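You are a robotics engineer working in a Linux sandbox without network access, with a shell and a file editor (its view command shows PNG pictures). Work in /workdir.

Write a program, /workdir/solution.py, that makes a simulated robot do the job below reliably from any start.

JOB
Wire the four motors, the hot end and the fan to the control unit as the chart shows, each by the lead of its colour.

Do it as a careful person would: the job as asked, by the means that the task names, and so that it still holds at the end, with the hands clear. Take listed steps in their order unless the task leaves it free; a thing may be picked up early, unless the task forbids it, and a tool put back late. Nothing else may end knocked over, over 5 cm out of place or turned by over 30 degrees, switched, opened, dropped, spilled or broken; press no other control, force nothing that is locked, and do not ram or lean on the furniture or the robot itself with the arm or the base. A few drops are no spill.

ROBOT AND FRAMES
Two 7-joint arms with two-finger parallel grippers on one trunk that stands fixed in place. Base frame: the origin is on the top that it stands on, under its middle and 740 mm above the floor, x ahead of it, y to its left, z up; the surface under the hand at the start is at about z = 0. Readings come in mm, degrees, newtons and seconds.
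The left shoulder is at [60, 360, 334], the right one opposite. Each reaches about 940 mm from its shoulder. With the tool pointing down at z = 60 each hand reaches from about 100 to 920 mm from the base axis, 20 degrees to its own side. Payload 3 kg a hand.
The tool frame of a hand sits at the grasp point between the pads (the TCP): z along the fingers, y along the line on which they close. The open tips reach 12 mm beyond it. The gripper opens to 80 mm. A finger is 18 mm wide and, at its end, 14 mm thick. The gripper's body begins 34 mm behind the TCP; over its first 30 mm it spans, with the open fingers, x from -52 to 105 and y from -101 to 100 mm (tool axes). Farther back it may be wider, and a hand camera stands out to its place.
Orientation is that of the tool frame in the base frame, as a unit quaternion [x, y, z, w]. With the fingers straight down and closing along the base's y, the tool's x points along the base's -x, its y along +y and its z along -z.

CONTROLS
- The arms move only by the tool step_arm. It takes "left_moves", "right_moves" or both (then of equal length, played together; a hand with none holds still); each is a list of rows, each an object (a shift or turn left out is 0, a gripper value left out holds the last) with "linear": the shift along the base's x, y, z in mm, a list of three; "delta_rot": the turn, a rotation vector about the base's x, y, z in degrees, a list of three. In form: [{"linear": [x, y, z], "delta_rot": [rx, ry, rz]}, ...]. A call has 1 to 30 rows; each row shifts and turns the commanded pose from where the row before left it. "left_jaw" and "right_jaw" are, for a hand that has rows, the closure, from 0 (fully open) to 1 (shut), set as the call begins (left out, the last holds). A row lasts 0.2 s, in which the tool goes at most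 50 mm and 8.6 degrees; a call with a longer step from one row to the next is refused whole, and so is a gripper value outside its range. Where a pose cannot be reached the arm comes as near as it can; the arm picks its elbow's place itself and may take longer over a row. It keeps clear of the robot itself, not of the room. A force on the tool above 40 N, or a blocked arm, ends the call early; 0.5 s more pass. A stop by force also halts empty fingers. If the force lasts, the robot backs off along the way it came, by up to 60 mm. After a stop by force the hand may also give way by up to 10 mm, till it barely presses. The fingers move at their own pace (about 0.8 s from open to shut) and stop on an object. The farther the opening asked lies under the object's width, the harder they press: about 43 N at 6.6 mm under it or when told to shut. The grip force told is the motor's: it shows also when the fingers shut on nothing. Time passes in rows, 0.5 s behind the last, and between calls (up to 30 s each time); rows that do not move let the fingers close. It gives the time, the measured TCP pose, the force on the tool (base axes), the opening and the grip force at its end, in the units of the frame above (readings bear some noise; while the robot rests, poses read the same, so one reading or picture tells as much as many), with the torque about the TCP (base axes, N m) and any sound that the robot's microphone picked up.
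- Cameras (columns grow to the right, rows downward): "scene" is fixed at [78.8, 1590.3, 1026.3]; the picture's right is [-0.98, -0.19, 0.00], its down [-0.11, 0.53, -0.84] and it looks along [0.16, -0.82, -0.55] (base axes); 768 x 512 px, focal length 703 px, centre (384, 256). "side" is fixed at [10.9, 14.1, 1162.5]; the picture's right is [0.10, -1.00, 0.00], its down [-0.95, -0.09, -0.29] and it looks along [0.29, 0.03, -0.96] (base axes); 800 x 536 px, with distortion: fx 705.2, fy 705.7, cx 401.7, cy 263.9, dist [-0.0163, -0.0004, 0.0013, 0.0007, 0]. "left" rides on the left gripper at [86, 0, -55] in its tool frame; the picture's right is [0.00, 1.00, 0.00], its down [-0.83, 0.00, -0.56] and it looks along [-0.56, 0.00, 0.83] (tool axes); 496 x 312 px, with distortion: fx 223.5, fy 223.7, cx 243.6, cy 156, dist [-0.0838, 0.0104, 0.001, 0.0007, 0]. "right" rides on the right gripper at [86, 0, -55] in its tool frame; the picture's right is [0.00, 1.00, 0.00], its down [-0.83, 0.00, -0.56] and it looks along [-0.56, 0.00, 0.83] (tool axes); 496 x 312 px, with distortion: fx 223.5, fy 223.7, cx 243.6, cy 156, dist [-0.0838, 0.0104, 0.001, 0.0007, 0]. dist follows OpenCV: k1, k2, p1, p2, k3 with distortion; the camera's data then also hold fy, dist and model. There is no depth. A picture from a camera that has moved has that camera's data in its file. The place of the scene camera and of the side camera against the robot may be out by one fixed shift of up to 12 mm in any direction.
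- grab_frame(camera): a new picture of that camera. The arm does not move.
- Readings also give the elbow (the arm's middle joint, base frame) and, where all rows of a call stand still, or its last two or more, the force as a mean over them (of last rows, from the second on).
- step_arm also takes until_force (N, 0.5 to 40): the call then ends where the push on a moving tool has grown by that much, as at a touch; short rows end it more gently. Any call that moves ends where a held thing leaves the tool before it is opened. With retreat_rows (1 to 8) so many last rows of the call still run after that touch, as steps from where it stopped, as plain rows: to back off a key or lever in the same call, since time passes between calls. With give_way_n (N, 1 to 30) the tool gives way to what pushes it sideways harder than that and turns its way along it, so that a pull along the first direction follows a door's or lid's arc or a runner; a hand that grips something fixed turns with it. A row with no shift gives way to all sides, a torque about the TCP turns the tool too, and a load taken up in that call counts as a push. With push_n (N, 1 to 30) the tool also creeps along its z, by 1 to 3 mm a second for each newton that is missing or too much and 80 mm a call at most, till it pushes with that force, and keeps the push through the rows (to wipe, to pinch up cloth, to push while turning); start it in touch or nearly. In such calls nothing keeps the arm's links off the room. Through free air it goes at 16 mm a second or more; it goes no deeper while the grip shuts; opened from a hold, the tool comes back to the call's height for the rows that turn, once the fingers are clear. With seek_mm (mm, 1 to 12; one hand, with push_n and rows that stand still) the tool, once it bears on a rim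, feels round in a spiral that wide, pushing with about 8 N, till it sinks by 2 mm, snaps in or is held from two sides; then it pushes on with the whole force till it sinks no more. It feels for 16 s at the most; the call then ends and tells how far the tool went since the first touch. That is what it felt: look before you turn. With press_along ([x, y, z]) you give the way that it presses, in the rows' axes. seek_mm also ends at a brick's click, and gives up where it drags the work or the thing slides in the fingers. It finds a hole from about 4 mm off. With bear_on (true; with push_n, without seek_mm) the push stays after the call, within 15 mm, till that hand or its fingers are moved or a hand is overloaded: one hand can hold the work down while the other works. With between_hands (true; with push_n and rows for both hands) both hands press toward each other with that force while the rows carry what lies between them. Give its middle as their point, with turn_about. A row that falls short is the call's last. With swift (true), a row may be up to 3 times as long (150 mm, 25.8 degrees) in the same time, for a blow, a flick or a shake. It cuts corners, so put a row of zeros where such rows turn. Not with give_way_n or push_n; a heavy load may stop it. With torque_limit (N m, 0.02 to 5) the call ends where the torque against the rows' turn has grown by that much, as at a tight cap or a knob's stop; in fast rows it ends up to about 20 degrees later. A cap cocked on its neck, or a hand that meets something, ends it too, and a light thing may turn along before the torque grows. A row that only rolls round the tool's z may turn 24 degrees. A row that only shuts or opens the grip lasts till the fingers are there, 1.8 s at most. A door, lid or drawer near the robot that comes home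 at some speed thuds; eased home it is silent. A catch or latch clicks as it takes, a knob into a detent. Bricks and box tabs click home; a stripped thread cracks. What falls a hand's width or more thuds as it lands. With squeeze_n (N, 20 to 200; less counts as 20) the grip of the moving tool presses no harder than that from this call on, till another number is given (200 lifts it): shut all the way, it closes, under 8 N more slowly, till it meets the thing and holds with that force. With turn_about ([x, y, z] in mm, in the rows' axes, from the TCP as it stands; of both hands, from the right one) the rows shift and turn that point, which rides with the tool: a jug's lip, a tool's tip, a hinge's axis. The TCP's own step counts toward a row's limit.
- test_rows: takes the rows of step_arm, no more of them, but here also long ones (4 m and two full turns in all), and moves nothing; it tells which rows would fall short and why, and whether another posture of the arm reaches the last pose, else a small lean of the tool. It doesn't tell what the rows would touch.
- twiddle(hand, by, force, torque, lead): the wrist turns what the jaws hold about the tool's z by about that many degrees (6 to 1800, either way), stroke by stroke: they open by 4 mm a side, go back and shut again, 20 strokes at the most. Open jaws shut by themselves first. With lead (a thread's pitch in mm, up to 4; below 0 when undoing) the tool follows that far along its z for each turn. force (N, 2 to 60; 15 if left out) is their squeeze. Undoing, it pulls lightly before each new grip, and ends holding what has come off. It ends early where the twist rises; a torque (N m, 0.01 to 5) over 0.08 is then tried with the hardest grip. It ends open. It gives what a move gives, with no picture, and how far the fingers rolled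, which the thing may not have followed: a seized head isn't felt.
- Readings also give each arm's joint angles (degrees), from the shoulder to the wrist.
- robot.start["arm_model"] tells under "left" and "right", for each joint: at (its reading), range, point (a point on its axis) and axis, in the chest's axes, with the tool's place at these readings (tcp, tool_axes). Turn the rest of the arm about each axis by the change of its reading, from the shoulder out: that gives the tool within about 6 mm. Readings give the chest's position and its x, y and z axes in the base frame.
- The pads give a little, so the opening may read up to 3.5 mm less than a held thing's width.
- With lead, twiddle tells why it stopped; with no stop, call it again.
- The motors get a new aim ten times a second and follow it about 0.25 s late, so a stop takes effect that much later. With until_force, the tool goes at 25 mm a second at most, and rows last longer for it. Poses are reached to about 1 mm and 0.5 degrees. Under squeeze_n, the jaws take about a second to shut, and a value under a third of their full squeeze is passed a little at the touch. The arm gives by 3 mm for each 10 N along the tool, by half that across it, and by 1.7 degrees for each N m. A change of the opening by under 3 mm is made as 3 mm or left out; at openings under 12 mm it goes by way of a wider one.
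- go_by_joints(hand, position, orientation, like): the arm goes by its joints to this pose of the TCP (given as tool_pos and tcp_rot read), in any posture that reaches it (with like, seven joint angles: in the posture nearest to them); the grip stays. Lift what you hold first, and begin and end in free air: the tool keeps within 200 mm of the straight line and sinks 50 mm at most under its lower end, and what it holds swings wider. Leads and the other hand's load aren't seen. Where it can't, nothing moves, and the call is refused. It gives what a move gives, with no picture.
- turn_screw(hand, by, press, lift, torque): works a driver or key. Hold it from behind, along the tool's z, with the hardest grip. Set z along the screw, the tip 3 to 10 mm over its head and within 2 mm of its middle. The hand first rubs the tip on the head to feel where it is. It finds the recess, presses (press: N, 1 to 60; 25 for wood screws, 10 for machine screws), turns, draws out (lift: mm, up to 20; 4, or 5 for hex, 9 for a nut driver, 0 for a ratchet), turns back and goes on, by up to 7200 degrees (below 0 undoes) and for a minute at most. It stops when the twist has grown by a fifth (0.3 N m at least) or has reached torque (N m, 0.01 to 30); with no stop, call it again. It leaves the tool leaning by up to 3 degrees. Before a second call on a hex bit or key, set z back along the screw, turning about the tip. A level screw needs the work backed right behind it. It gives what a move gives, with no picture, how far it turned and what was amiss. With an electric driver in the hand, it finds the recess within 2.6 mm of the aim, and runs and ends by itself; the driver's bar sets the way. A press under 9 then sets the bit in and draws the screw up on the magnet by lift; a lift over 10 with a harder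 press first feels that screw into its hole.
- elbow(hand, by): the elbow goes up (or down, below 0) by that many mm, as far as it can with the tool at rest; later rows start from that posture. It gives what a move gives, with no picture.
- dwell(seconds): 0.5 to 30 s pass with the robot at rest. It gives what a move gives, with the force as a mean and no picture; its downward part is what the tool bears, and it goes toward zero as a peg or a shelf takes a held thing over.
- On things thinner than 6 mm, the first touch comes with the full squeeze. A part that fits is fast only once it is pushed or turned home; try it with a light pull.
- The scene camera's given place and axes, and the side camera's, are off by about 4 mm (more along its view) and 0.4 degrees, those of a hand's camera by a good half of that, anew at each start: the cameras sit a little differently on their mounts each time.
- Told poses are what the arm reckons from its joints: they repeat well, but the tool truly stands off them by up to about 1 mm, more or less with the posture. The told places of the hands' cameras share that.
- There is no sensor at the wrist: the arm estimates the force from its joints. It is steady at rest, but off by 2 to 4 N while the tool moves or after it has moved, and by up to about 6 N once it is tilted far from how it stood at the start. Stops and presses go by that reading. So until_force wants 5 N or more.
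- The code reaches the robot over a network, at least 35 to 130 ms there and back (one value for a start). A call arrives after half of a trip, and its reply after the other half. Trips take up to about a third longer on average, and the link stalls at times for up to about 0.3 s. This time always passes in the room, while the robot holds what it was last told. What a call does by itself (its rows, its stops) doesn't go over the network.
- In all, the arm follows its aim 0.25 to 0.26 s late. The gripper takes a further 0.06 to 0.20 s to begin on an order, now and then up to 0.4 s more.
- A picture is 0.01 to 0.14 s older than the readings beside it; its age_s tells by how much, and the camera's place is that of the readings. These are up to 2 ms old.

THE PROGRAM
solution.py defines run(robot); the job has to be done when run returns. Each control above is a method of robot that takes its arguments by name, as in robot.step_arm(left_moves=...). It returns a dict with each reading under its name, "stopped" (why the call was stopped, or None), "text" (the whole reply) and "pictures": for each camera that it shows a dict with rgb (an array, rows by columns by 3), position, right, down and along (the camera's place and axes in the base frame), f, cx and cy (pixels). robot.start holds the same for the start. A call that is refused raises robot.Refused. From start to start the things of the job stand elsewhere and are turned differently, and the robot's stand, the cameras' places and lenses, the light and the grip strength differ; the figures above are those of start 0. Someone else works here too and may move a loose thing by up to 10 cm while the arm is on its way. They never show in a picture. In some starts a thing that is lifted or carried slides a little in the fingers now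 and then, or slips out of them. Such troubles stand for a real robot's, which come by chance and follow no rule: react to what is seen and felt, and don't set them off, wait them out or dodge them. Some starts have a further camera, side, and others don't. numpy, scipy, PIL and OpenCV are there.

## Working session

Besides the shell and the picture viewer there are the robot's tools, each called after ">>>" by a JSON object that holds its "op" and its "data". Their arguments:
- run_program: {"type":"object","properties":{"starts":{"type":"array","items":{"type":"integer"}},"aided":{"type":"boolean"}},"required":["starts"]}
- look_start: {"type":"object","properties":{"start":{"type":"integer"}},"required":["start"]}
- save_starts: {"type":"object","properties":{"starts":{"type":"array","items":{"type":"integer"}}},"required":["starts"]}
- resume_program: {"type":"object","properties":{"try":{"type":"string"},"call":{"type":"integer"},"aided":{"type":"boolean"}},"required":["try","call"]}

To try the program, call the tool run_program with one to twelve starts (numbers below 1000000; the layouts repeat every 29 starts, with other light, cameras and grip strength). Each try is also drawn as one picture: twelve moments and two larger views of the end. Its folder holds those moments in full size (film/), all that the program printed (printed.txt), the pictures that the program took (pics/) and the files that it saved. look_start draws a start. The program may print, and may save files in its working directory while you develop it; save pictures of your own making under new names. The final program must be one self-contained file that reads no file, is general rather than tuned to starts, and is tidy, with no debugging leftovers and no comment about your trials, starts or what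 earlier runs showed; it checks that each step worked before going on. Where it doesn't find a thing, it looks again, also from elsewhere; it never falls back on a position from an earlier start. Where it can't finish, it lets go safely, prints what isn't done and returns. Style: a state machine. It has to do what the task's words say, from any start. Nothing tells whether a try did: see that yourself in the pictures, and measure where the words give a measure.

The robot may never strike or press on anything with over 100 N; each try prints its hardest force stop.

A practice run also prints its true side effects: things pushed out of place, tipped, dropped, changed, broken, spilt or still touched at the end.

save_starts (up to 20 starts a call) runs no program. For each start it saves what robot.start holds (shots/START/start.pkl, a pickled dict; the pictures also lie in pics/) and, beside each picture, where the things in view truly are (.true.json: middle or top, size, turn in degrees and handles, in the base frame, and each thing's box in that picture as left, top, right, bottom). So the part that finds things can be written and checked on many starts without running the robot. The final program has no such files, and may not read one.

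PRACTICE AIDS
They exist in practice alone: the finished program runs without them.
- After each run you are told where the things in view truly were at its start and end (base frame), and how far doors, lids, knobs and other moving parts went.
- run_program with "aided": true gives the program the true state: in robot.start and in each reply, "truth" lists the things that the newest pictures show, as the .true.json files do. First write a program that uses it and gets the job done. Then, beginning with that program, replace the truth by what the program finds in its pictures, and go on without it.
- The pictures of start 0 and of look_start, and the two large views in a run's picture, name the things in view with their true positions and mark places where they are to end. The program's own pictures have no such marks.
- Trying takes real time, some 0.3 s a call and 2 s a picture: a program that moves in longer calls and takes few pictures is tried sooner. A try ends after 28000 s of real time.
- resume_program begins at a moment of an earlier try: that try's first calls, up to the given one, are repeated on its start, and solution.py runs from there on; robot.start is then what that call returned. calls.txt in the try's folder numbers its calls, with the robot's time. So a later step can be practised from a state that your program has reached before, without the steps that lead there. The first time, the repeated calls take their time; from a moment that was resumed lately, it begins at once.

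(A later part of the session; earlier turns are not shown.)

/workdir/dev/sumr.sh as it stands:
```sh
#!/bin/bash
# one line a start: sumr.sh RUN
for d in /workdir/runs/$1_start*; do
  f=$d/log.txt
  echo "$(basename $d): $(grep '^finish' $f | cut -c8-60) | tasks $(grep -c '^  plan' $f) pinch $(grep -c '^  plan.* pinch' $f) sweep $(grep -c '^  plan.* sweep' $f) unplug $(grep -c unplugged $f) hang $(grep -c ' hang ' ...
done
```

>>> {"op": "run_program", "data": {"starts": [634,23,121,604,695,2,5,9], "aided": true}}

```text
start 634: the program ran to its end; ended at 647 s after 377 calls; force stops 0; side effects: none; picture: runs/072_start634/film.png
truly, at the start (base frame, mm): red lead middle [213.0, 229.0, 3.0]; red plug middle [261.0, 52.0, 6.0], turned -165.0 degrees; red plug middle [164.0, 405.0, 6.0], turned 15.0 degrees; green lead middle [397.0, 282.0, 5.0]; green plug middle [394.0, 100.0, 6.0], turned -177.0 degrees; green plug middle [406.0, 464.0, 8.0], turned -2.0 degrees; blue lead middle [414.0, 349.0, 4.0]; blue plug middle [435.0, 168.0, 6.0], turned -174.0 degrees; blue plug middle [395.0, 530.0, 6.0], turned 6.0 degrees; yellow lead middle [353.0, -126.0, 4.0]; yellow plug middle [410.0, -299.0, 6.0], turned -159.0 degrees; yellow plug middle [304.0, 50.0, 6.0], turned 16.0 degrees; orange lead middle [390.0, -139.0, 3.0]; orange plug middle [335.0, -315.0, 6.0], turned 164.0 degrees; orange plug middle [445.0, 36.0, 6.0], turned -17.0 degrees; purple lead middle [412.0, -210.0, 4.0]
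truly, at the end (base frame, mm): red lead middle [364.0, 138.0, 20.0]; red plug middle [454.0, 190.0, 36.0], turned -91.0 degrees; red plug middle [454.0, 120.0, 36.0], turned -89.0 degrees; green lead middle [387.0, 219.0, 21.0]; green plug middle [454.0, 88.0, 36.0], turned -91.0 degrees; green plug middle [454.0, 350.0, 36.0], turned -89.0 degrees; blue lead middle [370.0, 160.0, 26.0]; blue plug middle [454.0, 56.0, 37.0], turned -91.0 degrees; blue plug middle [453.0, 270.0, 37.0], turned 91.0 degrees; yellow lead middle [374.0, -82.0, 18.0]; yellow plug middle [454.0, 25.0, 36.0], turned -93.0 degrees; yellow plug middle [454.0, -190.0, 36.0], turned -91.0 degrees; orange lead middle [386.0, -137.0, 26.0]; orange plug middle [454.0, -8.0, 37.0], turned -90.0 degrees; orange plug middle [454.0, -270.0, 36.0], turned -90.0 degrees; purple lead middle [360.0, -87.0, 16.0]
Setback: the fingers came down on something at the blue plug
finish t 642.0 real 1048 d 93 seated 12
All six leads are wired.

start 23: the program ran to its end; ended at 1010 s after 570 calls; force stops 0; side effects: none; picture: runs/072_start23/film.png
truly, at the start (base frame, mm): red lead middle [341.0, 72.0, 3.0]; red plug middle [401.0, -101.0, 6.0], turned -161.0 degrees; red plug middle [281.0, 245.0, 6.0], turned 19.0 degrees; green lead middle [243.0, 197.0, 3.0]; green plug middle [207.0, 16.0, 6.0], turned 163.0 degrees; green plug middle [313.0, 367.0, 6.0], turned -17.0 degrees; blue lead middle [452.0, 175.0, 3.0]; blue plug middle [428.0, -6.0, 6.0], turned 173.0 degrees; blue plug middle [475.0, 357.0, 6.0], turned -7.0 degrees; yellow lead middle [292.0, -188.0, 4.0]; yellow plug middle [248.0, -365.0, 6.0], turned 167.0 degrees; yellow plug middle [333.0, -10.0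, 6.0], turned -12.0 degrees; orange lead middle [293.0, -224.0, 3.0]; orange plug middle [321.0, -405.0, 6.0], turned -171.0 degrees; orange plug middle [263.0, -44.0, 6.0], turned 9.0 degrees; purple lead middle [356.0, -290.0, 3.0]
truly, at the end (base frame, mm): red lead middle [360.0, 49.0, 15.0]; red plug middle [454.0, 90.0, 36.0], turned -91.0 degrees; red plug middle [454.0, 20.0, 36.0], turned -88.0 degrees; green lead middle [383.0, 120.0, 23.0]; green plug middle [453.0, 249.0, 36.0], turned -87.0 degrees; green plug middle [454.0, -12.0, 36.0], turned -91.0 degrees; blue lead middle [375.0, 67.0, 19.0]; blue plug middle [454.0, 170.0, 37.0], turned -90.0 degrees; blue plug middle [454.0, -44.0, 37.0], turned -91.0 degrees; yellow lead middle [370.0, -183.0, 26.0]; yellow plug middle [454.0, -76.0, 37.0], turned 90.0 degrees; yellow plug middle [454.0, -290.0, 36.0], turned -90.0 degrees; orange lead middle [385.0, -239.0, 20.0]; orange plug middle [454.0, -370.0, 36.0], turned -91.0 degrees; orange plug middle [453.0, -109.0, 36.0], turned -86.0 degrees; purple lead middle [360.0, -185.0, 16.0]
Setback: the hanging blue plug could not be caught
Setback: the hand does not fit at the purple lead
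finish t 1005.7 real 1549 d 153 seated 12
All six leads are wired.

start 121: the program ran to its end; ended at 830 s after 494 calls; force stops 0; side effects: none; picture: runs/072_start121/film.png
truly, at the start (base frame, mm): red lead middle [217.0, 79.0, 3.0]; red plug middle [189.0, -102.0, 6.0], turned 171.0 degrees; red plug middle [245.0, 260.0, 6.0], turned -9.0 degrees; green lead middle [420.0, 169.0, 3.0]; green plug middle [432.0, -14.0, 6.0], turned -176.0 degrees; green plug middle [407.0, 351.0, 6.0], turned 4.0 degrees; blue lead middle [347.0, 218.0, 3.0]; blue plug middle [336.0, 36.0, 6.0], turned 176.0 degrees; blue plug middle [359.0, 401.0, 6.0], turned -4.0 degrees; yellow lead middle [326.0, -388.0, 3.0]; yellow plug middle [376.0, -564.0, 6.0], turned -164.0 degrees; yellow plug middle [275.0, -212.0, 6.0], turned 16.0 degrees; orange lead middle [297.0, -204.0, 3.0]; orange plug middle [309.0, -388.0, 6.0], turned -171.0 degrees; orange plug middle [253.0, -26.0, 6.0], turned 9.0 degrees; purple lead middle [456.0, -268.0, 3.0]
truly, at the end (base frame, mm): red lead middle [359.0, 52.0, 19.0]; red plug middle [454.0, 90.0, 36.0], turned -91.0 degrees; red plug middle [454.0, 20.0, 36.0], turned -90.0 degrees; green lead middle [387.0, 121.0, 21.0]; green plug middle [454.0, -12.0, 37.0], turned -90.0 degrees; green plug middle [454.0, 250.0, 36.0], turned -89.0 degrees; blue lead middle [373.0, 64.0, 18.0]; blue plug middle [453.0, 170.0, 37.0], turned -89.0 degrees; blue plug middle [454.0, -44.0, 36.0], turned -91.0 degrees; yellow lead middle [373.0, -185.0, 17.0]; yellow plug middle [454.0, -290.0, 36.0], turned -91.0 degrees; yellow plug middle [454.0, -76.0, 36.0], turned -90.0 degrees; orange lead middle [388.0,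 -235.0, 18.0]; orange plug middle [454.0, -370.0, 37.0], turned -92.0 degrees; orange plug middle [453.0, -107.0, 36.0], turned -93.0 degrees; purple lead middle [373.0, -150.0, 18.0]
Setback: the purple lead is caught, or has slipped
finish t 825.4 real 1284 d 133 seated 12
All six leads are wired.

start 604: the program ran to its end; ended at 669 s after 380 calls; force stops 0; side effects: none; picture: runs/072_start604/film.png
truly, at the start (base frame, mm): red lead middle [388.0, 68.0, 3.0]; red plug middle [389.0, -116.0, 6.0], turned -180.0 degrees; red plug middle [386.0, 250.0, 6.0], turned 0.0 degrees; green lead middle [267.0, 52.0, 3.0]; green plug middle [218.0, -124.0, 6.0], turned 164.0 degrees; green plug middle [317.0, 229.0, 6.0], turned -16.0 degrees; blue lead middle [395.0, 242.0, 3.0]; blue plug middle [429.0, 62.0, 6.0], turned -169.0 degrees; blue plug middle [360.0, 422.0, 6.0], turned 11.0 degrees; yellow lead middle [231.0, -192.0, 4.0]; yellow plug middle [239.0, -376.0, 6.0], turned -176.0 degrees; yellow plug middle [211.0, -11.0, 6.0], turned 4.0 degrees; orange lead middle [368.0, -310.0, 3.0]; orange plug middle [438.0, -479.0, 6.0], turned -160.0 degrees; orange plug middle [314.0, -135.0, 6.0], turned 20.0 degrees; purple lead middle [413.0, -209.0, 3.0]
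truly, at the end (base frame, mm): red lead middle [359.0, 53.0, 17.0]; red plug middle [454.0, 90.0, 37.0], turned -91.0 degrees; red plug middle [454.0, 20.0, 36.0], turned -91.0 degrees; green lead middle [386.0, 121.0, 28.0]; green plug middle [454.0, 250.0, 37.0], turned -89.0 degrees; green plug middle [454.0, -12.0, 36.0], turned -90.0 degrees; blue lead middle [373.0, 65.0, 17.0]; blue plug middle [454.0, -43.0, 36.0], turned -93.0 degrees; blue plug middle [454.0, 170.0, 36.0], turned -89.0 degrees; yellow lead middle [372.0, -184.0, 23.0]; yellow plug middle [454.0, -76.0, 37.0], turned -90.0 degrees; yellow plug middle [454.0, -290.0, 36.0], turned -90.0 degrees; orange lead middle [385.0, -241.0, 21.0]; orange plug middle [454.0, -109.0, 37.0], turned -89.0 degrees; orange plug middle [454.0, -370.0, 35.0], turned -91.0 degrees; purple lead middle [359.0, -180.0, 15.0]
Setback: the right arm refused a move: it found no way there; nothing moved
finish t 665.3 real 1012 d 90 seated 12
All six leads are wired.

start 695: the program ran to its end; ended at 713 s after 413 calls; force stops 0; side effects: none; picture: runs/072_start695/film.png
truly, at the start (base frame, mm): red lead middle [189.0, -43.0, 3.0]; red plug middle [148.0, -222.0, 6.0], turned 167.0 degrees; red plug middle [230.0, 135.0, 6.0], turned -13.0 degrees; green lead middle [378.0, 166.0, 3.0]; green plug middle [427.0, -8.0, 6.0], turned -163.0 degrees; green plug middle [316.0, 336.0, 6.0], turned 25.0 degrees; blue lead middle [361.0, 145.0, 4.0]; blue plug middle [356.0, -35.0, 6.0], turned -171.0 degrees; blue plug middle [381.0, 326.0, 6.0], turned -3.0 degrees; yellow lead middle [322.0, -459.0, 3.0]; yellow plug middle [366.0, -636.0, 6.0], turned -167.0 degrees; yellow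 plug middle [267.0, -285.0, 6.0], turned 21.0 degrees; orange lead middle [303.0, -380.0, 5.0]; orange plug middle [304.0, -565.0, 6.0], turned -177.0 degrees; orange plug middle [284.0, -199.0, 6.0], turned 3.0 degrees; purple lead middle [279.0, -353.0, 3.0]
truly, at the end (base frame, mm): red lead middle [359.0, -51.0, 19.0]; red plug middle [454.0, -10.0, 36.0], turned -91.0 degrees; red plug middle [454.0, -80.0, 37.0], turned -90.0 degrees; green lead middle [387.0, 21.0, 23.0]; green plug middle [454.0, 150.0, 36.0], turned -89.0 degrees; green plug middle [454.0, -112.0, 37.0], turned -90.0 degrees; blue lead middle [373.0, -36.0, 17.0]; blue plug middle [454.0, -143.0, 36.0], turned -93.0 degrees; blue plug middle [454.0, 70.0, 36.0], turned -89.0 degrees; yellow lead middle [374.0, -283.0, 17.0]; yellow plug middle [454.0, -390.0, 36.0], turned -90.0 degrees; yellow plug middle [453.0, -176.0, 36.0], turned -91.0 degrees; orange lead middle [387.0, -340.0, 22.0]; orange plug middle [454.0, -470.0, 36.0], turned -92.0 degrees; orange plug middle [453.0, -207.0, 37.0], turned -93.0 degrees; purple lead middle [361.0, -284.0, 18.0]
Setback: the right arm did not arrive: stopped in row 2 (left hand): the arm was blocked (arm near the other arm); the commanded pose is now the measured one
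finish t 708.4 real 1081 d 98 seated 12
All six leads are wired.

start 2: the program ran to its end; ended at 663 s after 373 calls; force stops 0; side effects: none; picture: runs/072_start2/film.png
truly, at the start (base frame, mm): red lead middle [163.0, 108.0, 3.0]; red plug middle [159.0, -75.0, 6.0], turned 179.0 degrees; red plug middle [166.0, 291.0, 6.0], turned -1.0 degrees; green lead middle [429.0, 78.0, 3.0]; green plug middle [430.0, -105.0, 6.0], turned 180.0 degrees; green plug middle [429.0, 261.0, 6.0], turned -1.0 degrees; blue lead middle [442.0, 219.0, 3.0]; blue plug middle [446.0, 36.0, 6.0], turned -178.0 degrees; blue plug middle [435.0, 402.0, 6.0], turned 2.0 degrees; yellow lead middle [382.0, -390.0, 3.0]; yellow plug middle [349.0, -570.0, 6.0], turned 170.0 degrees; yellow plug middle [415.0, -210.0, 6.0], turned -10.0 degrees; orange lead middle [250.0, -235.0, 4.0]; orange plug middle [228.0, -416.0, 6.0], turned 175.0 degrees; orange plug middle [272.0, -54.0, 6.0], turned -6.0 degrees; purple lead middle [246.0, -163.0, 3.0]
truly, at the end (base frame, mm): red lead middle [357.0, 60.0, 28.0]; red plug middle [454.0, 90.0, 36.0], turned -90.0 degrees; red plug middle [454.0, 20.0, 37.0], turned 90.0 degrees; green lead middle [387.0, 120.0, 24.0]; green plug middle [454.0, 250.0, 36.0], turned -89.0 degrees; green plug middle [453.0, -13.0, 37.0], turned -87.0 degrees; blue lead middle [374.0, 62.0, 17.0]; blue plug middle [454.0, -44.0, 36.0], turned -88.0 degrees; blue plug middle [454.0, 170.0, 36.0], turned -89.0 degrees; yellow lead middle [373.0, -184.0, 18.0]; yellow plug middle [454.0, -290.0, 36.0], turned -90.0 degrees; yellow plug middle [454.0, -76.0, 36.0], turned -89.0 degrees; orange lead middle [386.0, -238.0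, 23.0]; orange plug middle [453.0, -108.0, 37.0], turned -89.0 degrees; orange plug middle [454.0, -370.0, 36.0], turned -91.0 degrees; purple lead middle [360.0, -186.0, 20.0]
finish t 658.6 real 950 d 91 seated 12
All six leads are wired.

start 5: the program ran to its end; ended at 1038 s after 558 calls; force stops 0; side effects: none; picture: runs/072_start5/film.png
truly, at the start (base frame, mm): red lead middle [217.0, 79.0, 3.0]; red plug middle [189.0, -102.0, 6.0], turned 171.0 degrees; red plug middle [245.0, 260.0, 6.0], turned -9.0 degrees; green lead middle [420.0, 169.0, 3.0]; green plug middle [432.0, -14.0, 6.0], turned -176.0 degrees; green plug middle [407.0, 351.0, 6.0], turned 4.0 degrees; blue lead middle [347.0, 218.0, 3.0]; blue plug middle [336.0, 36.0, 6.0], turned 176.0 degrees; blue plug middle [359.0, 401.0, 6.0], turned -4.0 degrees; yellow lead middle [326.0, -388.0, 3.0]; yellow plug middle [376.0, -564.0, 6.0], turned -164.0 degrees; yellow plug middle [275.0, -212.0, 6.0], turned 16.0 degrees; orange lead middle [297.0, -204.0, 3.0]; orange plug middle [309.0, -388.0, 6.0], turned -171.0 degrees; orange plug middle [253.0, -26.0, 6.0], turned 9.0 degrees; purple lead middle [456.0, -268.0, 3.0]
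truly, at the end (base frame, mm): red lead middle [358.0, 50.0, 19.0]; red plug middle [454.0, 90.0, 36.0], turned -91.0 degrees; red plug middle [452.0, 20.0, 37.0], turned -88.0 degrees; green lead middle [387.0, 122.0, 21.0]; green plug middle [454.0, -12.0, 37.0], turned -91.0 degrees; green plug middle [454.0, 250.0, 36.0], turned -89.0 degrees; blue lead middle [374.0, 65.0, 18.0]; blue plug middle [454.0, 170.0, 37.0], turned -90.0 degrees; blue plug middle [454.0, -44.0, 36.0], turned -90.0 degrees; yellow lead middle [374.0, -184.0, 16.0]; yellow plug middle [454.0, -290.0, 36.0], turned -91.0 degrees; yellow plug middle [454.0, -76.0, 36.0], turned -89.0 degrees; orange lead middle [386.0, -238.0, 21.0]; orange plug middle [454.0, -370.0, 37.0], turned -92.0 degrees; orange plug middle [454.0, -108.0, 36.0], turned -90.0 degrees; purple lead middle [362.0, -177.0, 14.0]
Setback: the purple lead is caught, or has slipped
Setback: the hanging purple plug could not be caught
Setback: the purple plug does not show clearly
finish t 1033.5 real 1564 d 148 seated 12
All six leads are wired.

start 9: the program ran to its end; ended at 558 s after 316 calls; force stops 0; side effects: none; picture: runs/072_start9/film.png
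truly, at the start (base frame, mm): red lead middle [212.0, 254.0, 3.0]; red plug middle [204.0, 71.0, 6.0], turned 178.0 degrees; red plug middle [219.0, 437.0, 6.0], turned -2.0 degrees; green lead middle [378.0, 390.0, 4.0]; green plug middle [407.0, 211.0, 6.0], turned -166.0 degrees; green plug middle [355.0, 570.0, 6.0], turned 9.0 degrees; blue lead middle [417.0, 299.0, 3.0]; blue plug middle [459.0, 121.0, 6.0], turned -167.0 degrees; blue plug middle [377.0, 477.0, 9.0], turned 10.0 degrees; yellow lead middle [179.0, -42.0, 3.0]; yellow plug middle [231.0, -217.0, 6.0], turned -163.0 degrees; yellow plug middle [127.0, 134.0, 6.0], turned 17.0 degrees; orange lead middle [414.0, -102.0, 3.0]; orange plug middle [418.0, -285.0, 6.0], turned -179.0 degrees; orange plug middle [411.0, 81.0, 6.0], turned 1.0 degrees; purple lead middle [328.0, -121.0, 3.0]
truly, at the end (base frame, mm): red lead middle [359.0, 202.0, 19.0]; red plug middle [454.0, 240.0, 36.0], turned -90.0 degrees; red plug middle [454.0, 170.0, 37.0], turned -90.0 degrees; green lead middle [388.0, 271.0, 20.0]; green plug middle [454.0, 138.0, 37.0], turned -90.0 degrees; green plug middle [454.0, 400.0, 36.0], turned -89.0 degrees; blue lead middle [411.0, 293.0, 3.0]; blue plug middle [455.0, 125.0, 6.0], turned -147.0 degrees; blue plug middle [458.0, 459.0, 6.0], turned -34.0 degrees; yellow lead middle [373.0, -32.0, 21.0]; yellow plug middle [454.0, 75.0, 36.0], turned -92.0 degrees; yellow plug middle [454.0, -140.0, 36.0], turned -91.0 degrees; orange lead middle [385.0, -87.0, 26.0]; orange plug middle [454.0, -220.0, 36.0], turned -91.0 degrees; orange plug middle [454.0, 42.0, 37.0], turned -90.0 degrees; purple lead middle [362.0, -15.0, 18.0]
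finish t 551.2 real 865 d 79 seated 10
Not done: blue lead at the motor Z, blue lead at the control unit
```

```bash
cd /workdir; ls dev dev/parts; wc -l dev/parts/*.py; dev/sumr.sh 072 | cut -c1-220 | head -120
```

```text
dev:
base.py
build.sh
data.py
ed.py
emu.py
exp_collect.py
exp_ik.py
exp_lim.py
exp_resume.py
geo.py
kin.py
lg.sh
mkexp.py
mkresume.py
parts
parts_lay_backup
pv.py
sheet.py
stats.py
sumr.sh
svs.py
t_curv.py
t_detect.py
t_fit.py
t_h2.py
t_hang.py
t_held.py
t_held2.py
t_in.py
t_kin.py
t_land.py
t_loops.py
t_opt.py
t_ortho.py
t_plan.py
t_plan2.py
t_rev.py
t_survey.py
t_sw.py
t_trap.py
t_w2.py
t_why.py
t_x.py

dev/parts:
10_geometry.py
20_arm.py
30_view.py
32_fit.py
34_plugs.py
36_survey.py
40_plan.py
50_job.py
debug.py
exp_common.py
  128 dev/parts/10_geometry.py
  247 dev/parts/20_arm.py
   68 dev/parts/30_view.py
   84 dev/parts/32_fit.py
  211 dev/parts/34_plugs.py
   70 dev/parts/36_survey.py
  283 dev/parts/40_plan.py
  532 dev/parts/50_job.py
   30 dev/parts/debug.py
   15 dev/parts/exp_common.py
 1668 total
072_start121: t 825.4 real 1284 d 133 seated 12 | tasks 7 pinch 2 sweep 0 unplug 0 hang 7 turn 14 seek 4 press 0 fb 0 setbacks 1 | All six leads are wired.
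072_start2: t 658.6 real 950 d 91 seated 12 | tasks 8 pinch 0 sweep 2 unplug 0 hang 6 turn 2 seek 3 press 0 fb 0 setbacks 0 | All six leads are wired.
072_start23: t 1005.7 real 1549 d 153 seated 12 | tasks 8 pinch 3 sweep 0 unplug 0 hang 10 turn 15 seek 4 press 0 fb 0 setbacks 2 | All six leads are wired.
072_start5: t 1033.5 real 1564 d 148 seated 12 | tasks 9 pinch 2 sweep 0 unplug 0 hang 9 turn 12 seek 1 press 0 fb 0 setbacks 3 | All six leads are wired.
072_start604: t 665.3 real 1012 d 90 seated 12 | tasks 8 pinch 0 sweep 1 unplug 0 hang 7 turn 0 seek 4 press 0 fb 1 setbacks 1 | All six leads are wired.
072_start634: t 642.0 real 1048 d 93 seated 12 | tasks 7 pinch 1 sweep 0 unplug 0 hang 7 turn 2 seek 4 press 0 fb 0 setbacks 1 | All six leads are wired.
072_start695: t 708.4 real 1081 d 98 seated 12 | tasks 7 pinch 2 sweep 1 unplug 0 hang 9 turn 0 seek 5 press 0 fb 0 setbacks 1 | All six leads are wired.
072_start9: t 551.2 real 865 d 79 seated 10 | tasks 5 pinch 2 sweep 0 unplug 0 hang 7 turn 1 seek 2 press 0 fb 0 setbacks 0 | Not done: blue lead at the motor Z, blue lead at t
```

```bash
cd /workdir; cat dev/parts/50_job.py
```

```text
# --------------------------------------------------------------------------- the state machine

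class Wiring:
    """Each state is a method that does one step, checks it and returns the next state."""

    OPEN = 26                   # the jaws' opening for letting go on the table
    MOST_TASKS = 70
    MOST_SETBACKS = 40
    MOST_MISSES = 8             # in catching one plug

    def __init__(self, robot):
        self.arms = {name: Arm(robot, name) for name in SIDES}
        for arm, partner in permutations(self.arms.values()):
            arm.partner = partner
        self.rig = self.planner = self.task = None
        self.arm = None         # the hand that is at work
        self.held = {}          # for each hand that has the lead: its plug's pose, or None for a poor hold
        self.way_back = []      # the poses by which a lead in hand would be laid down again
        self.hanging = None     # the lower plug of a lead that is held up
        self.views = []         # the pictures of that plug
        self.records = {colour: Record() for colour in COLOURS}
        self.pressed = set()    # (colour, end) of plugs that looked doubtful and have been tried by touch
        self.tasks = self.setbacks = self.misses = self.blank_looks = 0

    @property
    def seated(self):
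        """(colour, end) of the plugs that are home."""
        return {(colour, end) for colour, record in self.records.items() for end in record.seated}

    @property
    def record(self):
        return self.records[self.task.colour]

    def run(self):
        state = self.find_rig
        while state:
            try:
                log(self, state.__name__)  #DBG
                state = state()
            except Setback as setback:
                print(f'Setback: {setback}')
                self.setbacks += 1
                if self.held:
                    state = self.lay_down
                else:
                    state = self.finish if state == self.recover else self.recover

    # ---- poses

    def lookout(self, arm, x=-36, y=290):
        """Where a hand sees its half of the table from straight above."""
        return Pose(self.rig.world([x, arm.side * y, 330]), self.rig.yaw, -34)

    def aside(self, arm):
        """Where a hand waits while the other one works."""
        return Pose(self.rig.world([0, arm.side * 460, 380]), self.rig.yaw, 0)

    def midway(self, arm):
        """Where a hand turns from upright to level and back."""
        return Pose(np.array([430, arm.side * 60, 400]))

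    def innermost_first(self):
        """The arms, the one first that has to leave the middle before the other can move."""
        return sorted(self.arms.values(), key=lambda arm: arm.side * self.rig.local(arm.pose.p)[1])

    def withdraw(self, arm):
        """Lift the hand into free air: straight up or, if it is hemmed in, towards the middle."""
        pose = arm.pose
        if pose.tilt < -45:
            arm.glide(self.midway(arm))
        elif pose.p[2] < 140:
            try:
                arm.glide(pose.shifted(25 * UP), arm.outward(pose._replace(p=at_height(pose.p, 160))))
            except Setback:
                arm.glide(arm.outward(arm.pose.toward(pose._replace(p=np.array([350, 0, 250])), 0.5)))

    def view_sockets(self, arm, ys):
        """Close views of the sockets from these places along the rig."""
        poses = [Pose(arm.rig.world([-20, y, 100]), arm.rig.yaw) for y in ys]
        arm.travel(poses[0].shifted(50 * UP))
        views = []
        for pose in poses:
            arm.glide(pose)
            views.append(arm.look('rig'))
        arm.glide(poses[-1].shifted(50 * UP))
        return views

    # ---- states: getting to know the place

    def find_rig(self):
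        """Look for the control unit until two pictures agree on it."""
        sightings, shots = [], {name: [] for name in SIDES}
        for arm in self.arms.values():
            arm.grip(80)
            arm.glide(arm.pose._replace(p=at_height(arm.pose.p, max(arm.pose.p[2], 370))))
        for x, y in [(500, 250), (500, 140), (440, 200), (560, 200), (500, 340)]:
            for arm in self.arms.values():
                arm.travel(Pose(np.array([x, arm.side * y, 340.0]), 0, -34))
                view = arm.look('first')
                shots[arm.name].append((view, arm.pose.p, arm.axes))
                sightings.append(spot_unit(view))
            support, rig = max(((sum(m for m, r in sightings if m > 0.6 and span(r.origin, rig.origin) < 15), rig)
                                for _, rig in sightings), key=lambda entry: entry[0])
            print('  unit', [(round(m, 2), r.origin.round()) for m, r in sightings])  #DBG
            if len(sightings) > 2 and support > 1.2:
                self.rig = rig
                for arm in self.arms.values():
                    arm.rig, arm.mount = rig, arm.mount + fit_mount(shots[arm.name])
                return self.measure_rig
        print('The control unit was not found.')
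        return self.finish

    def measure_rig(self):
        """Each hand finds the sockets with its own camera, so that its small errors cancel."""
        for arm in self.arms.values():
            arm.travel(self.lookout(arm))
        for arm in self.arms.values():
            match, rig = fit_rig(self.view_sockets(arm, [arm.side * 40, arm.side * 230]), arm.rig)
            print('  rig', arm.name, round(match, 2), rig.origin.round(1), round(rig.yaw, 2), arm.mount.round(1))  #DBG
            if match < 0.3:
                self.rig = None
                raise Setback('the sockets are not where the control unit seemed to be')
            arm.rig = self.rig = rig
            arm.travel(self.lookout(arm))
        return self.survey

    def survey(self):
        """Look at the whole table and choose what to do next; if nothing, look from elsewhere."""
        self.task = None
        x, y = [(-36, 290), (60, 380), (-36, 190), (-90, 340)][self.blank_looks]
        for arm in self.innermost_first():
            if np.linalg.norm(arm.pose.p - self.lookout(arm, x, y).p) > 5:
                arm.travel(self.lookout(arm, x, y))
        survey = Survey([arm.look('survey') for arm in self.arms.values()], self.rig, self.seated)
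        for colour, end in sorted(self.seated - self.pressed):
            if not self.blank_looks and survey.shows_empty(colour, end):
                return self.doubt(colour, end)
        if len(self.seated) == len(COLOURS) * len(ENDS):
            return self.inspect
        for arm in self.arms.values():
            arm.partner.neighbour = arm.balls(arm.posture(self.aside(arm)))
        self.planner = Planner(survey, self.arms, self.records)
        self.task = self.planner.next_task()
        if self.task is None:
            self.blank_looks += 1
            return self.survey if self.blank_looks < 4 else self.finish
        self.blank_looks, self.tasks = 0, self.tasks + 1
        return self.make_room if self.tasks <= self.MOST_TASKS else self.finish

    # ---- states: taking a lead off the table

    def make_room(self):
        self.arm = self.task.arm
        self.arm.partner.travel(self.aside(self.arm.partner))
        return {'pick': self.pick, 'pinch': self.pinch, 'unplug': self.unplug,
                'sweep': self.sweep, 'press': self.press}[self.task.kind]

    def sweep(self):
        """Set the shut fingers down beside the cable and draw them over the table."""
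        arm, (high, above, low, stop) = self.arm, self.task.path
        self.record.tried.append(low.p)
        self.record.sweeps += 1
        print('  sweep', low.p, round(low.yaw), low.tilt, stop.p)  #DBG
        arm.grip(0)
        arm.travel(high, above, low)
        arm.glide(above)
        if arm.lower(low):
            raise Setback('the fingers came down on something')
        caught = arm.glide(stop, stride=10, until_force=9)
        show(arm, 'swept')  #DBG
        arm.glide(arm.pose.shifted((25 if caught else 6) * ahead(bearing(low.p - stop.p))))
        self.withdraw(arm)
        return self.survey

    def go_over(self):
        """Bring the open hand over the place to take the lead by, and look at it."""
        arm, plug, grip = self.arm, self.task.plug, self.task.grip
        self.record.tried.append(plug.p)
        arm.grip(grip.opening)
        arm.travel(*approach(arm, plug, grip))
        return arm.look('high')

    def way_down(self, plug):
        """The approach to the plug, askew if the hand only fits so: the jaws will turn the plug."""
        for slant in (0, 4, -4, 8, -8, 12, -12):
            down = approach(self.arm, plug._replace(yaw=plug.yaw + slant), self.task.grip)
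            if self.arm.can_glide(self.arm.joints, down, margin=2):
                return down
            print('   why', slant, why(self.arm, down, 2, self.arm.joints))  #DBG
        raise Setback(f'the hand does not fit at the {plug.colour} lead')

    def pinch(self):
        """Centre the jaws on the lead and shut them on it."""
        arm, colour, hold = self.arm, self.task.colour, self.task.plug
        view = self.go_over()
        hold = spot_cable(view, hold) if self.task.grip.opening < self.OPEN else spot_again(view, hold, period=180)
        if hold is None:
            raise Setback(f'the {colour} lead is no longer where it lay')
        high, low, above, grasp = self.way_down(hold)
        arm.glide(high, low, above)
        arm.lower(grasp)
        width = arm.grip(0)
        show(arm, f'pinched {(hold.p - self.task.plug.p).round(1)}')  #DBG
        if not 2 < width < (4.5 if self.task.grip.opening < self.OPEN else 20):
            raise Setback(f'the jaws stopped at {width} mm, so they do not have the {colour} lead alone')
        self.held[arm], self.way_back = None, [high, above, grasp]
        self.lift(above, high)
        return self.hang

    def pick(self):
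        """Find the plug again from close by, twice on the way down, and grip it."""
        arm, colour = self.arm, self.task.colour
        views = [self.go_over()]
        plug = spot_again(views[0], self.task.plug)
        if plug is None:
            raise Setback(f'the {colour} plug is no longer where it lay')
        plug = fit_plug(views, plug)
        high, low = self.way_down(plug)[:2]
        arm.glide(high, low)
        views.append(arm.look('low'))
        plug = fit_plug(views, plug)
        print('  plug', plug.p.round(1), np.round([plug.yaw, plug.pitch, plug.roll]), round(plug.match, 2))  #DBG
        if plug.match < self.least_match():
            raise Setback(f'the {colour} plug does not show clearly')
        above, grasp = self.way_down(plug)[2:]
        arm.glide(above)
        if arm.lower(grasp):
            raise Setback(f'the fingers came down on something at the {colour} plug')
        width = arm.grip(0)
        show(arm, 'grasp')  #DBG
        if not 9 < width < (20 if self.planner.finger_room(plug) > 3 else FLAT[1]):
            raise Setback(f'the jaws stopped at {width} mm, so they do not have the {colour} plug alone')
        self.held[arm] = Plug(colour, (plug.p - arm.pose.p) @ arm.frame * [1, 0, 1], 0, 1, plug.pitch - arm.pose.tilt)
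        self.way_back = [high, above, grasp]
        retreat = grasp.shifted(2 * UP - 18 * ahead(grasp.yaw))
        if self.planner.is_pinned(plug) and arm.can_glide(arm.joints, [grasp, retreat, retreat.shifted(12 * UP)], margin=2):
            arm.glide(retreat, retreat.shifted(12 * UP), stride=8)
            above = retreat.shifted(15 * UP)
        self.lift(above, high)
        return self.hang

    def unplug(self):
        """Draw the plug out of its socket by its body."""
        arm, colour, grip = self.arm, self.task.colour, self.task.grip
        high, _, above, grasp = approach(arm, self.task.plug, grip)
        self.go_over()
        arm.glide(above)
        if arm.lower(grasp) or not FLAT[0] < arm.grip(0) < FLAT[1]:
            raise Setback(f'the {colour} plug could not be gripped in its socket')
        arm.glide(grasp.shifted(-STAND_OFF * ahead(grasp.yaw)), stride=1.5)
        show(arm, 'unplugged')  #DBG
        self.record.seated.clear()
        self.held[arm], self.way_back = in_hand(colour, grip), self.way_off_rig(arm)
        self.lift(high.shifted(-STAND_OFF * ahead(grasp.yaw)))
        return self.hang

    def lift(self, *poses):
        """Raise the lead; slowly, if it has to be drawn from under one that is wired."""
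        if self.arm.glide(*poses, until_force=10 if self.planner.is_trapped(self.task.colour) else None):
            raise Setback(f'the {self.task.colour} lead is caught, or has slipped')

    def least_match(self):
        """How well a plug has to show to be trusted: less well, the more often it was tried."""
        return max(0.47 - 0.06 * len(self.record.tried), 0.2)

    def holds_well(self, arm, askew=14):
        """See and feel that the hand has a plug flat between its pads, and how it sits there.
        At its socket, the plug has to be level to within askew."""
        held = self.held[arm]
        if held and FLAT[0] < arm.read('width') < FLAT[1]:
            held = fit_held(arm.look('held'), held, arm.pose.p, arm.frame)
            print('  held', arm.name, held.p.round(1), (held.p - self.held[arm].p).round(1), np.round([held.yaw, held.pitch], 1), round(held.match, 2), arm.read('width'))  #DBG
            home = docking(arm, held)[-1]
            if (held.match > self.least_match() and abs(held.pitch + home.tilt) < askew
                    and not arm.rig.touches(home.p + arm.HULL @ home.axes.T, 1)):
                self.held[arm] = held
                return True
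        self.held[arm] = None
        return False

    # ---- states: getting one plug into each hand

    def hang(self):
        """Lift the lead until it hangs free, and bring the other hand over for its lower plug."""
        arm, catcher, (top, last) = self.arm, self.arm.partner, self.task.path
        self.lift(top)
        self.way_back = [Pose(np.array([310, arm.side * y, z]), arm.side * 45) for y, z in [(-130, 450), (-130, 330), (150, 50), (150, 18)]]
        arm.glide(last, stride=25)
        show(arm, f'hang {arm.joints.round()}')  #DBG
        catcher.grip(catching(catcher, self.task.colour).opening)
        catcher.travel(self.midway(catcher))
        self.hanging, self.misses = dangling(catcher, self.task.colour), 0
        return self.sight

    def sight(self):
        """Let the lead come to rest and look at its plug from two sides; if need be, from higher
        up and lower down as well."""
        catcher = self.arm.partner
        expected, usual = self.hanging, dangling(catcher, self.task.colour)
        usual.p[1] = expected.p[1]
        catcher.call('dwell', seconds=4)
        for rise in (0 * UP, 90 * UP, -90 * UP):
            self.views = []
            for forward in (70, -10):
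                catcher.glide(reaching(catcher, usual, 150).shifted(rise + [forward, 0, 0]))
                self.views.append(catcher.look('sight'))
            plug = facing(find_hanging(self.views, expected._replace(p=expected.p + rise)), usual.yaw)
            print('  sight', (plug.p - expected.p).round(1), np.round([plug.yaw - usual.yaw, plug.pitch + 90, plug.roll]), round(plug.match, 2))  #DBG
            if plug.match > 0.5 - 0.03 * self.misses:
                self.hanging = plug
                return self.catch if abs(plug.yaw - usual.yaw) < 27 else self.turn_lead(usual.yaw - plug.yaw)
        return self.turn_lead(60)

    def way_in(self):
        """The free hand's poses near the hanging plug and at it, as square to it as they can be."""
        catcher, plug = self.arm.partner, self.hanging
        usual = dangling(catcher, plug.colour)
        for share in (1, 0.7, 0.4):
            aim = plug._replace(yaw=usual.yaw + share * (plug.yaw - usual.yaw), pitch=np.clip(plug.pitch, -90 - 45 * share, -68))
            way = [reaching(catcher, aim, 45), reaching(catcher, aim)]
            if catcher.can_glide(catcher.joints, [catcher.pose, *way]):
                return way
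            print('   why', share, why(catcher, [catcher.pose, *way], 4, catcher.joints))  #DBG
        return None

    def catch(self):
        """Look again from close by and, if the plug has kept still, shut the free hand on it."""
        catcher, seen = self.arm.partner, self.hanging
        grip, way, start = catching(catcher, seen.colour), self.way_in(), catcher.pose
        if way:
            catcher.glide(way[0])
            self.hanging = plug = fit_hanging([*self.views, catcher.look('near')], seen)
            print('  near', (plug.p - seen.p).round(1), np.round([plug.yaw - seen.yaw, plug.pitch + 90, plug.roll]), round(plug.match, 2))  #DBG
            way = plug.match > seen.match - 0.12 and self.way_in()
        if way:
            catcher.glide(way[1], stride=15)
            catcher.grip(0)
            show(catcher, 'caught')  #DBG
            self.held[catcher] = in_hand(seen.colour, grip)
            if self.holds_well(catcher, 7 + self.misses):
                return self.draw_apart
            del self.held[catcher]
            catcher.grip(grip.opening)
            catcher.glide(way[0], stride=25)
        catcher.glide(start)
        return self.turn_lead(15)

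    def turn_lead(self, by):
        """Turn the hanging lead and bring its plug as near the usual place as the holding arm's
        elbow allows. Unless the plug leans, half a turn more or less will do as well."""
        arm, pose, plug = self.arm, self.arm.pose, self.hanging
        self.misses += 1
        if self.misses > self.MOST_MISSES:
            raise Setback(f'the hanging {plug.colour} plug could not be caught')
        yaw = arm.side * (pose.yaw + by)
        yaw = arm.side * (np.clip(unwrap(yaw, -45), -185, 92) if leans(plug) else 92 - (92 - yaw) % 180)
        offset = turn(yaw - pose.yaw) @ (pose.p - plug.p)
        x, y, z = dangling(arm.partner, plug.colour).p + offset
        goal = Pose(np.array([max(x, 370), arm.side * max(arm.side * y, 230), z]), yaw)
        self.hanging = plug._replace(p=goal.p - offset, yaw=plug.yaw + yaw - pose.yaw)
        arm.travel(goal)
        show(arm, f'turned {by:.0f}')  #DBG
        return self.sight

    def draw_apart(self):
        """Right the lower hand and bring the upper one down beside it. If the upper one's hold
        will not do for plugging in, it is to let go, and catch that end in turn."""
        arm, catcher = self.arm, self.arm.partner
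        length = 0.83 * np.linalg.norm(arm.pose.p - catcher.pose.p)
        slope, tilt = (np.interp(length, [180, 270], limits) for limits in ([40, 22], [-60, -20]))
        righted = Pose(np.array([390, catcher.side * 60, 480]), catcher.side * 55, tilt)
        yaw = arm.side * 60 if self.held[arm] else 0.7 * arm.pose.yaw
        arm.glide_together(Pose(righted.p + length * turn(arm.side * 90, slope)[:, 0], yaw), righted)
        return self.carry if self.holds_well(arm) else self.give_up

    def give_up(self):
        """The working hand lets go of a lead that the other one has too, and leaves it to that one."""
        arm, holder = self.arm, self.arm.partner
        del self.held[arm]
        arm.grip(self.OPEN if arm.pose.p[2] < 140 else 60)
        arm.glide(arm.pose.shifted(60 * UP))
        self.withdraw(arm)
        arm.travel(self.aside(arm))
        top = holder.outward(Pose(at_height(holder.pose.p, max(holder.pose.p[2], 450)), holder.side * 30), radius=400)
        self.arm, self.task = holder, self.task._replace(path=[top, hanger(holder)])
        self.way_back = self.way_off_rig(holder)
        return self.hang

    # ---- states: plugging in

    def carry(self):
        """Bring both plugs to the rig side by side, the one for the device before its socket."""
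        self.arm = arm = self.arms[CHART[self.task.colour].hand]
        high, low = abreast(arm, self.held[arm])
        arm.glide_together(*high)
        arm.travel(high[0], *docking(arm, self.held[arm]))
        arm.glide_together(*low)
        print('  carried', arm.joints.round(), arm.partner.joints.round())  #DBG
        return self.plug_in

    def plug_in(self):
        """Line the plug up with its socket, feel for the hole and push until it snaps home.
        Another attempt begins where the hole was felt, or else a little lower or higher."""
        arm, colour = self.arm, self.task.colour
        way = ahead(arm.rig.yaw)
        arm.glide(*docking(arm, self.held[arm])[:2], stride=30)
        self.way_back = self.way_off_rig(arm)
        offset = 0 * UP
        for rise in (-2, 2, -1, 0):
            if not self.holds_well(arm, 18):
                raise Setback(f'the {colour} plug has slipped in the fingers')
            _, before, home = (pose.shifted(offset) for pose in docking(arm, self.held[arm]))
            arm.glide(before, home.shifted(-11 * way))
            arm.glide(home.shifted(5 * way), stride=1.0, until_force=28)
            show(arm, f'push {(arm.pose.p - home.p).round(1)}')  #DBG
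            if not arm.heard('snap'):
                arm.play(arm.STILL * 3, push_n=30, seek_mm=4, press_along=way.tolist())
                show(arm, f'seek {(arm.pose.p - home.p).round(1)} ' + str(arm.reading.get(f'the {arm.name} tool went since the first touch')))  #DBG
            if arm.heard('snap'):
                return self.let_go
            miss = arm.pose.p - home.p
            offset = offset + miss - (miss @ way) * way if miss @ way > -4 else rise * UP
            arm.glide(arm.pose.shifted(-STAND_OFF * way), stride=10)
        raise Setback(f'the {colour} plug did not go into the {end_for(arm, colour)}')

    def let_go(self):
        """Open the jaws no wider than the neighbouring plugs allow, and leave upwards."""
        arm = self.arm
        self.record.seated.add(end_for(arm, self.task.colour))
        self.pressed.clear()
        del self.held[arm]
        arm.grip(20)
        self.withdraw(arm)
        if not self.held:
            return self.survey
        self.arm, self.way_back = arm.partner, self.way_off_rig(arm.partner)
        arm.travel(self.aside(arm))
        return self.plug_in

    # ---- states: the end, and setbacks

    def inspect(self):
        """Look closely at every plug in its socket."""
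        for arm in self.arms.values():
            arm.partner.travel(self.aside(arm.partner))
            views = self.view_sockets(arm, [arm.side * y for y in (48, 190, 290)])
            for colour, end in sorted(self.seated - self.pressed):
                if CHART[colour].hand == arm.name:
                    seat = arm.rig.seat(colour, end)
                    plug = fit_seated(min(views, key=lambda view: span(view.origin, seat)), colour, seat, arm.rig.yaw)
                    print('  seated', colour, end, (plug.p - seat).round(1), round(plug.match, 2))  #DBG
                    if plug.match < 0.35 or span(plug.p, seat) > 3.2:
                        return self.doubt(colour, end)
            arm.travel(self.lookout(arm))
        return self.finish

    def doubt(self, colour, end):
        self.pressed.add((colour, end))
        arm = self.arms[CHART[colour].hand]
        self.task = Task('press', arm if end == 'device' else arm.partner, colour)
        return self.make_room

    def press(self):
        """With the fingers astride the cable, push on the back of a plug that does not look home."""
        arm, colour = self.arm, self.task.colour
        end, way = end_for(arm, colour), ahead(arm.rig.yaw)
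        home = Pose(arm.rig.seat(colour, end) - 22 * way + 8 * UP, arm.rig.yaw)
        behind = home.shifted(-9 * way)
        arm.grip(12)
        arm.travel(behind.shifted(110 * UP), behind)
        arm.glide(behind.shifted(18 * UP))
        if not arm.lower(behind):
            felt = arm.glide(home.shifted(9 * way), stride=1.0, until_force=26)
            show(arm, f'press {colour} {end} {felt} {(arm.pose.p - home.p).round(1)}')  #DBG
            if not felt:
                print(f'The {colour} lead has come off the {end}.')
                self.record.seated.remove(end)
            arm.glide(arm.pose.shifted(-4 * way))
        self.withdraw(arm)
        return self.survey

    def way_off_rig(self, arm):
        """The way to put a plug down straight from where it is, but not close to the rig."""
        x, y, z = self.rig.local(arm.pose.p)
        return [Pose(self.rig.world([min(x, -70), y, height]), arm.pose.yaw) for height in (max(z, 60), 60, 18)]

    def lay_down(self):
        """After a setback with a lead in hand: a hand that still has it begins afresh, or lays it down."""
        holders = [arm for arm in self.held if arm.read('width') > 1.5]
        if len(self.held) == 2 and holders:
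            self.arm = self.arm if len(holders) == 2 else holders[0].partner
            if self.setbacks < self.MOST_SETBACKS:
                return self.give_up
        self.held = {}
        if holders:
            arm = holders[0]
            arm.partner.grip(self.OPEN)
            self.withdraw(arm.partner)
            arm.partner.travel(self.aside(arm.partner))
            arm.glide(*self.way_back[:-1], stride=30)
            arm.lower(self.way_back[-1])
        return self.recover

    def recover(self):
        """Get both hands into free air, empty, and start afresh."""
        if self.setbacks >= self.MOST_SETBACKS:
            return self.finish
        for arm in self.arms.values():
            arm.grip(self.OPEN)
            self.withdraw(arm)
        return self.survey if self.rig else self.find_rig

    def finish(self):
        """Leave the hands open and clear, and tell what is not done."""
        for arm in self.arms.values():
            try:
                arm.grip(self.OPEN)
                self.withdraw(arm)
                if self.rig:
                    arm.travel(self.aside(arm))
            except Setback as setback:
                print(f'Setback: {setback}')
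        missing = [f'{colour} lead at the {CHART[colour].name if end == "device" else "control unit"}'
                   for colour in COLOURS for end in ENDS if (colour, end) not in self.seated]
        print('Not done: ' + ', '.join(missing) if missing else 'All six leads are wired.')
        return None


def run(robot):
    Wiring(robot).run()
```

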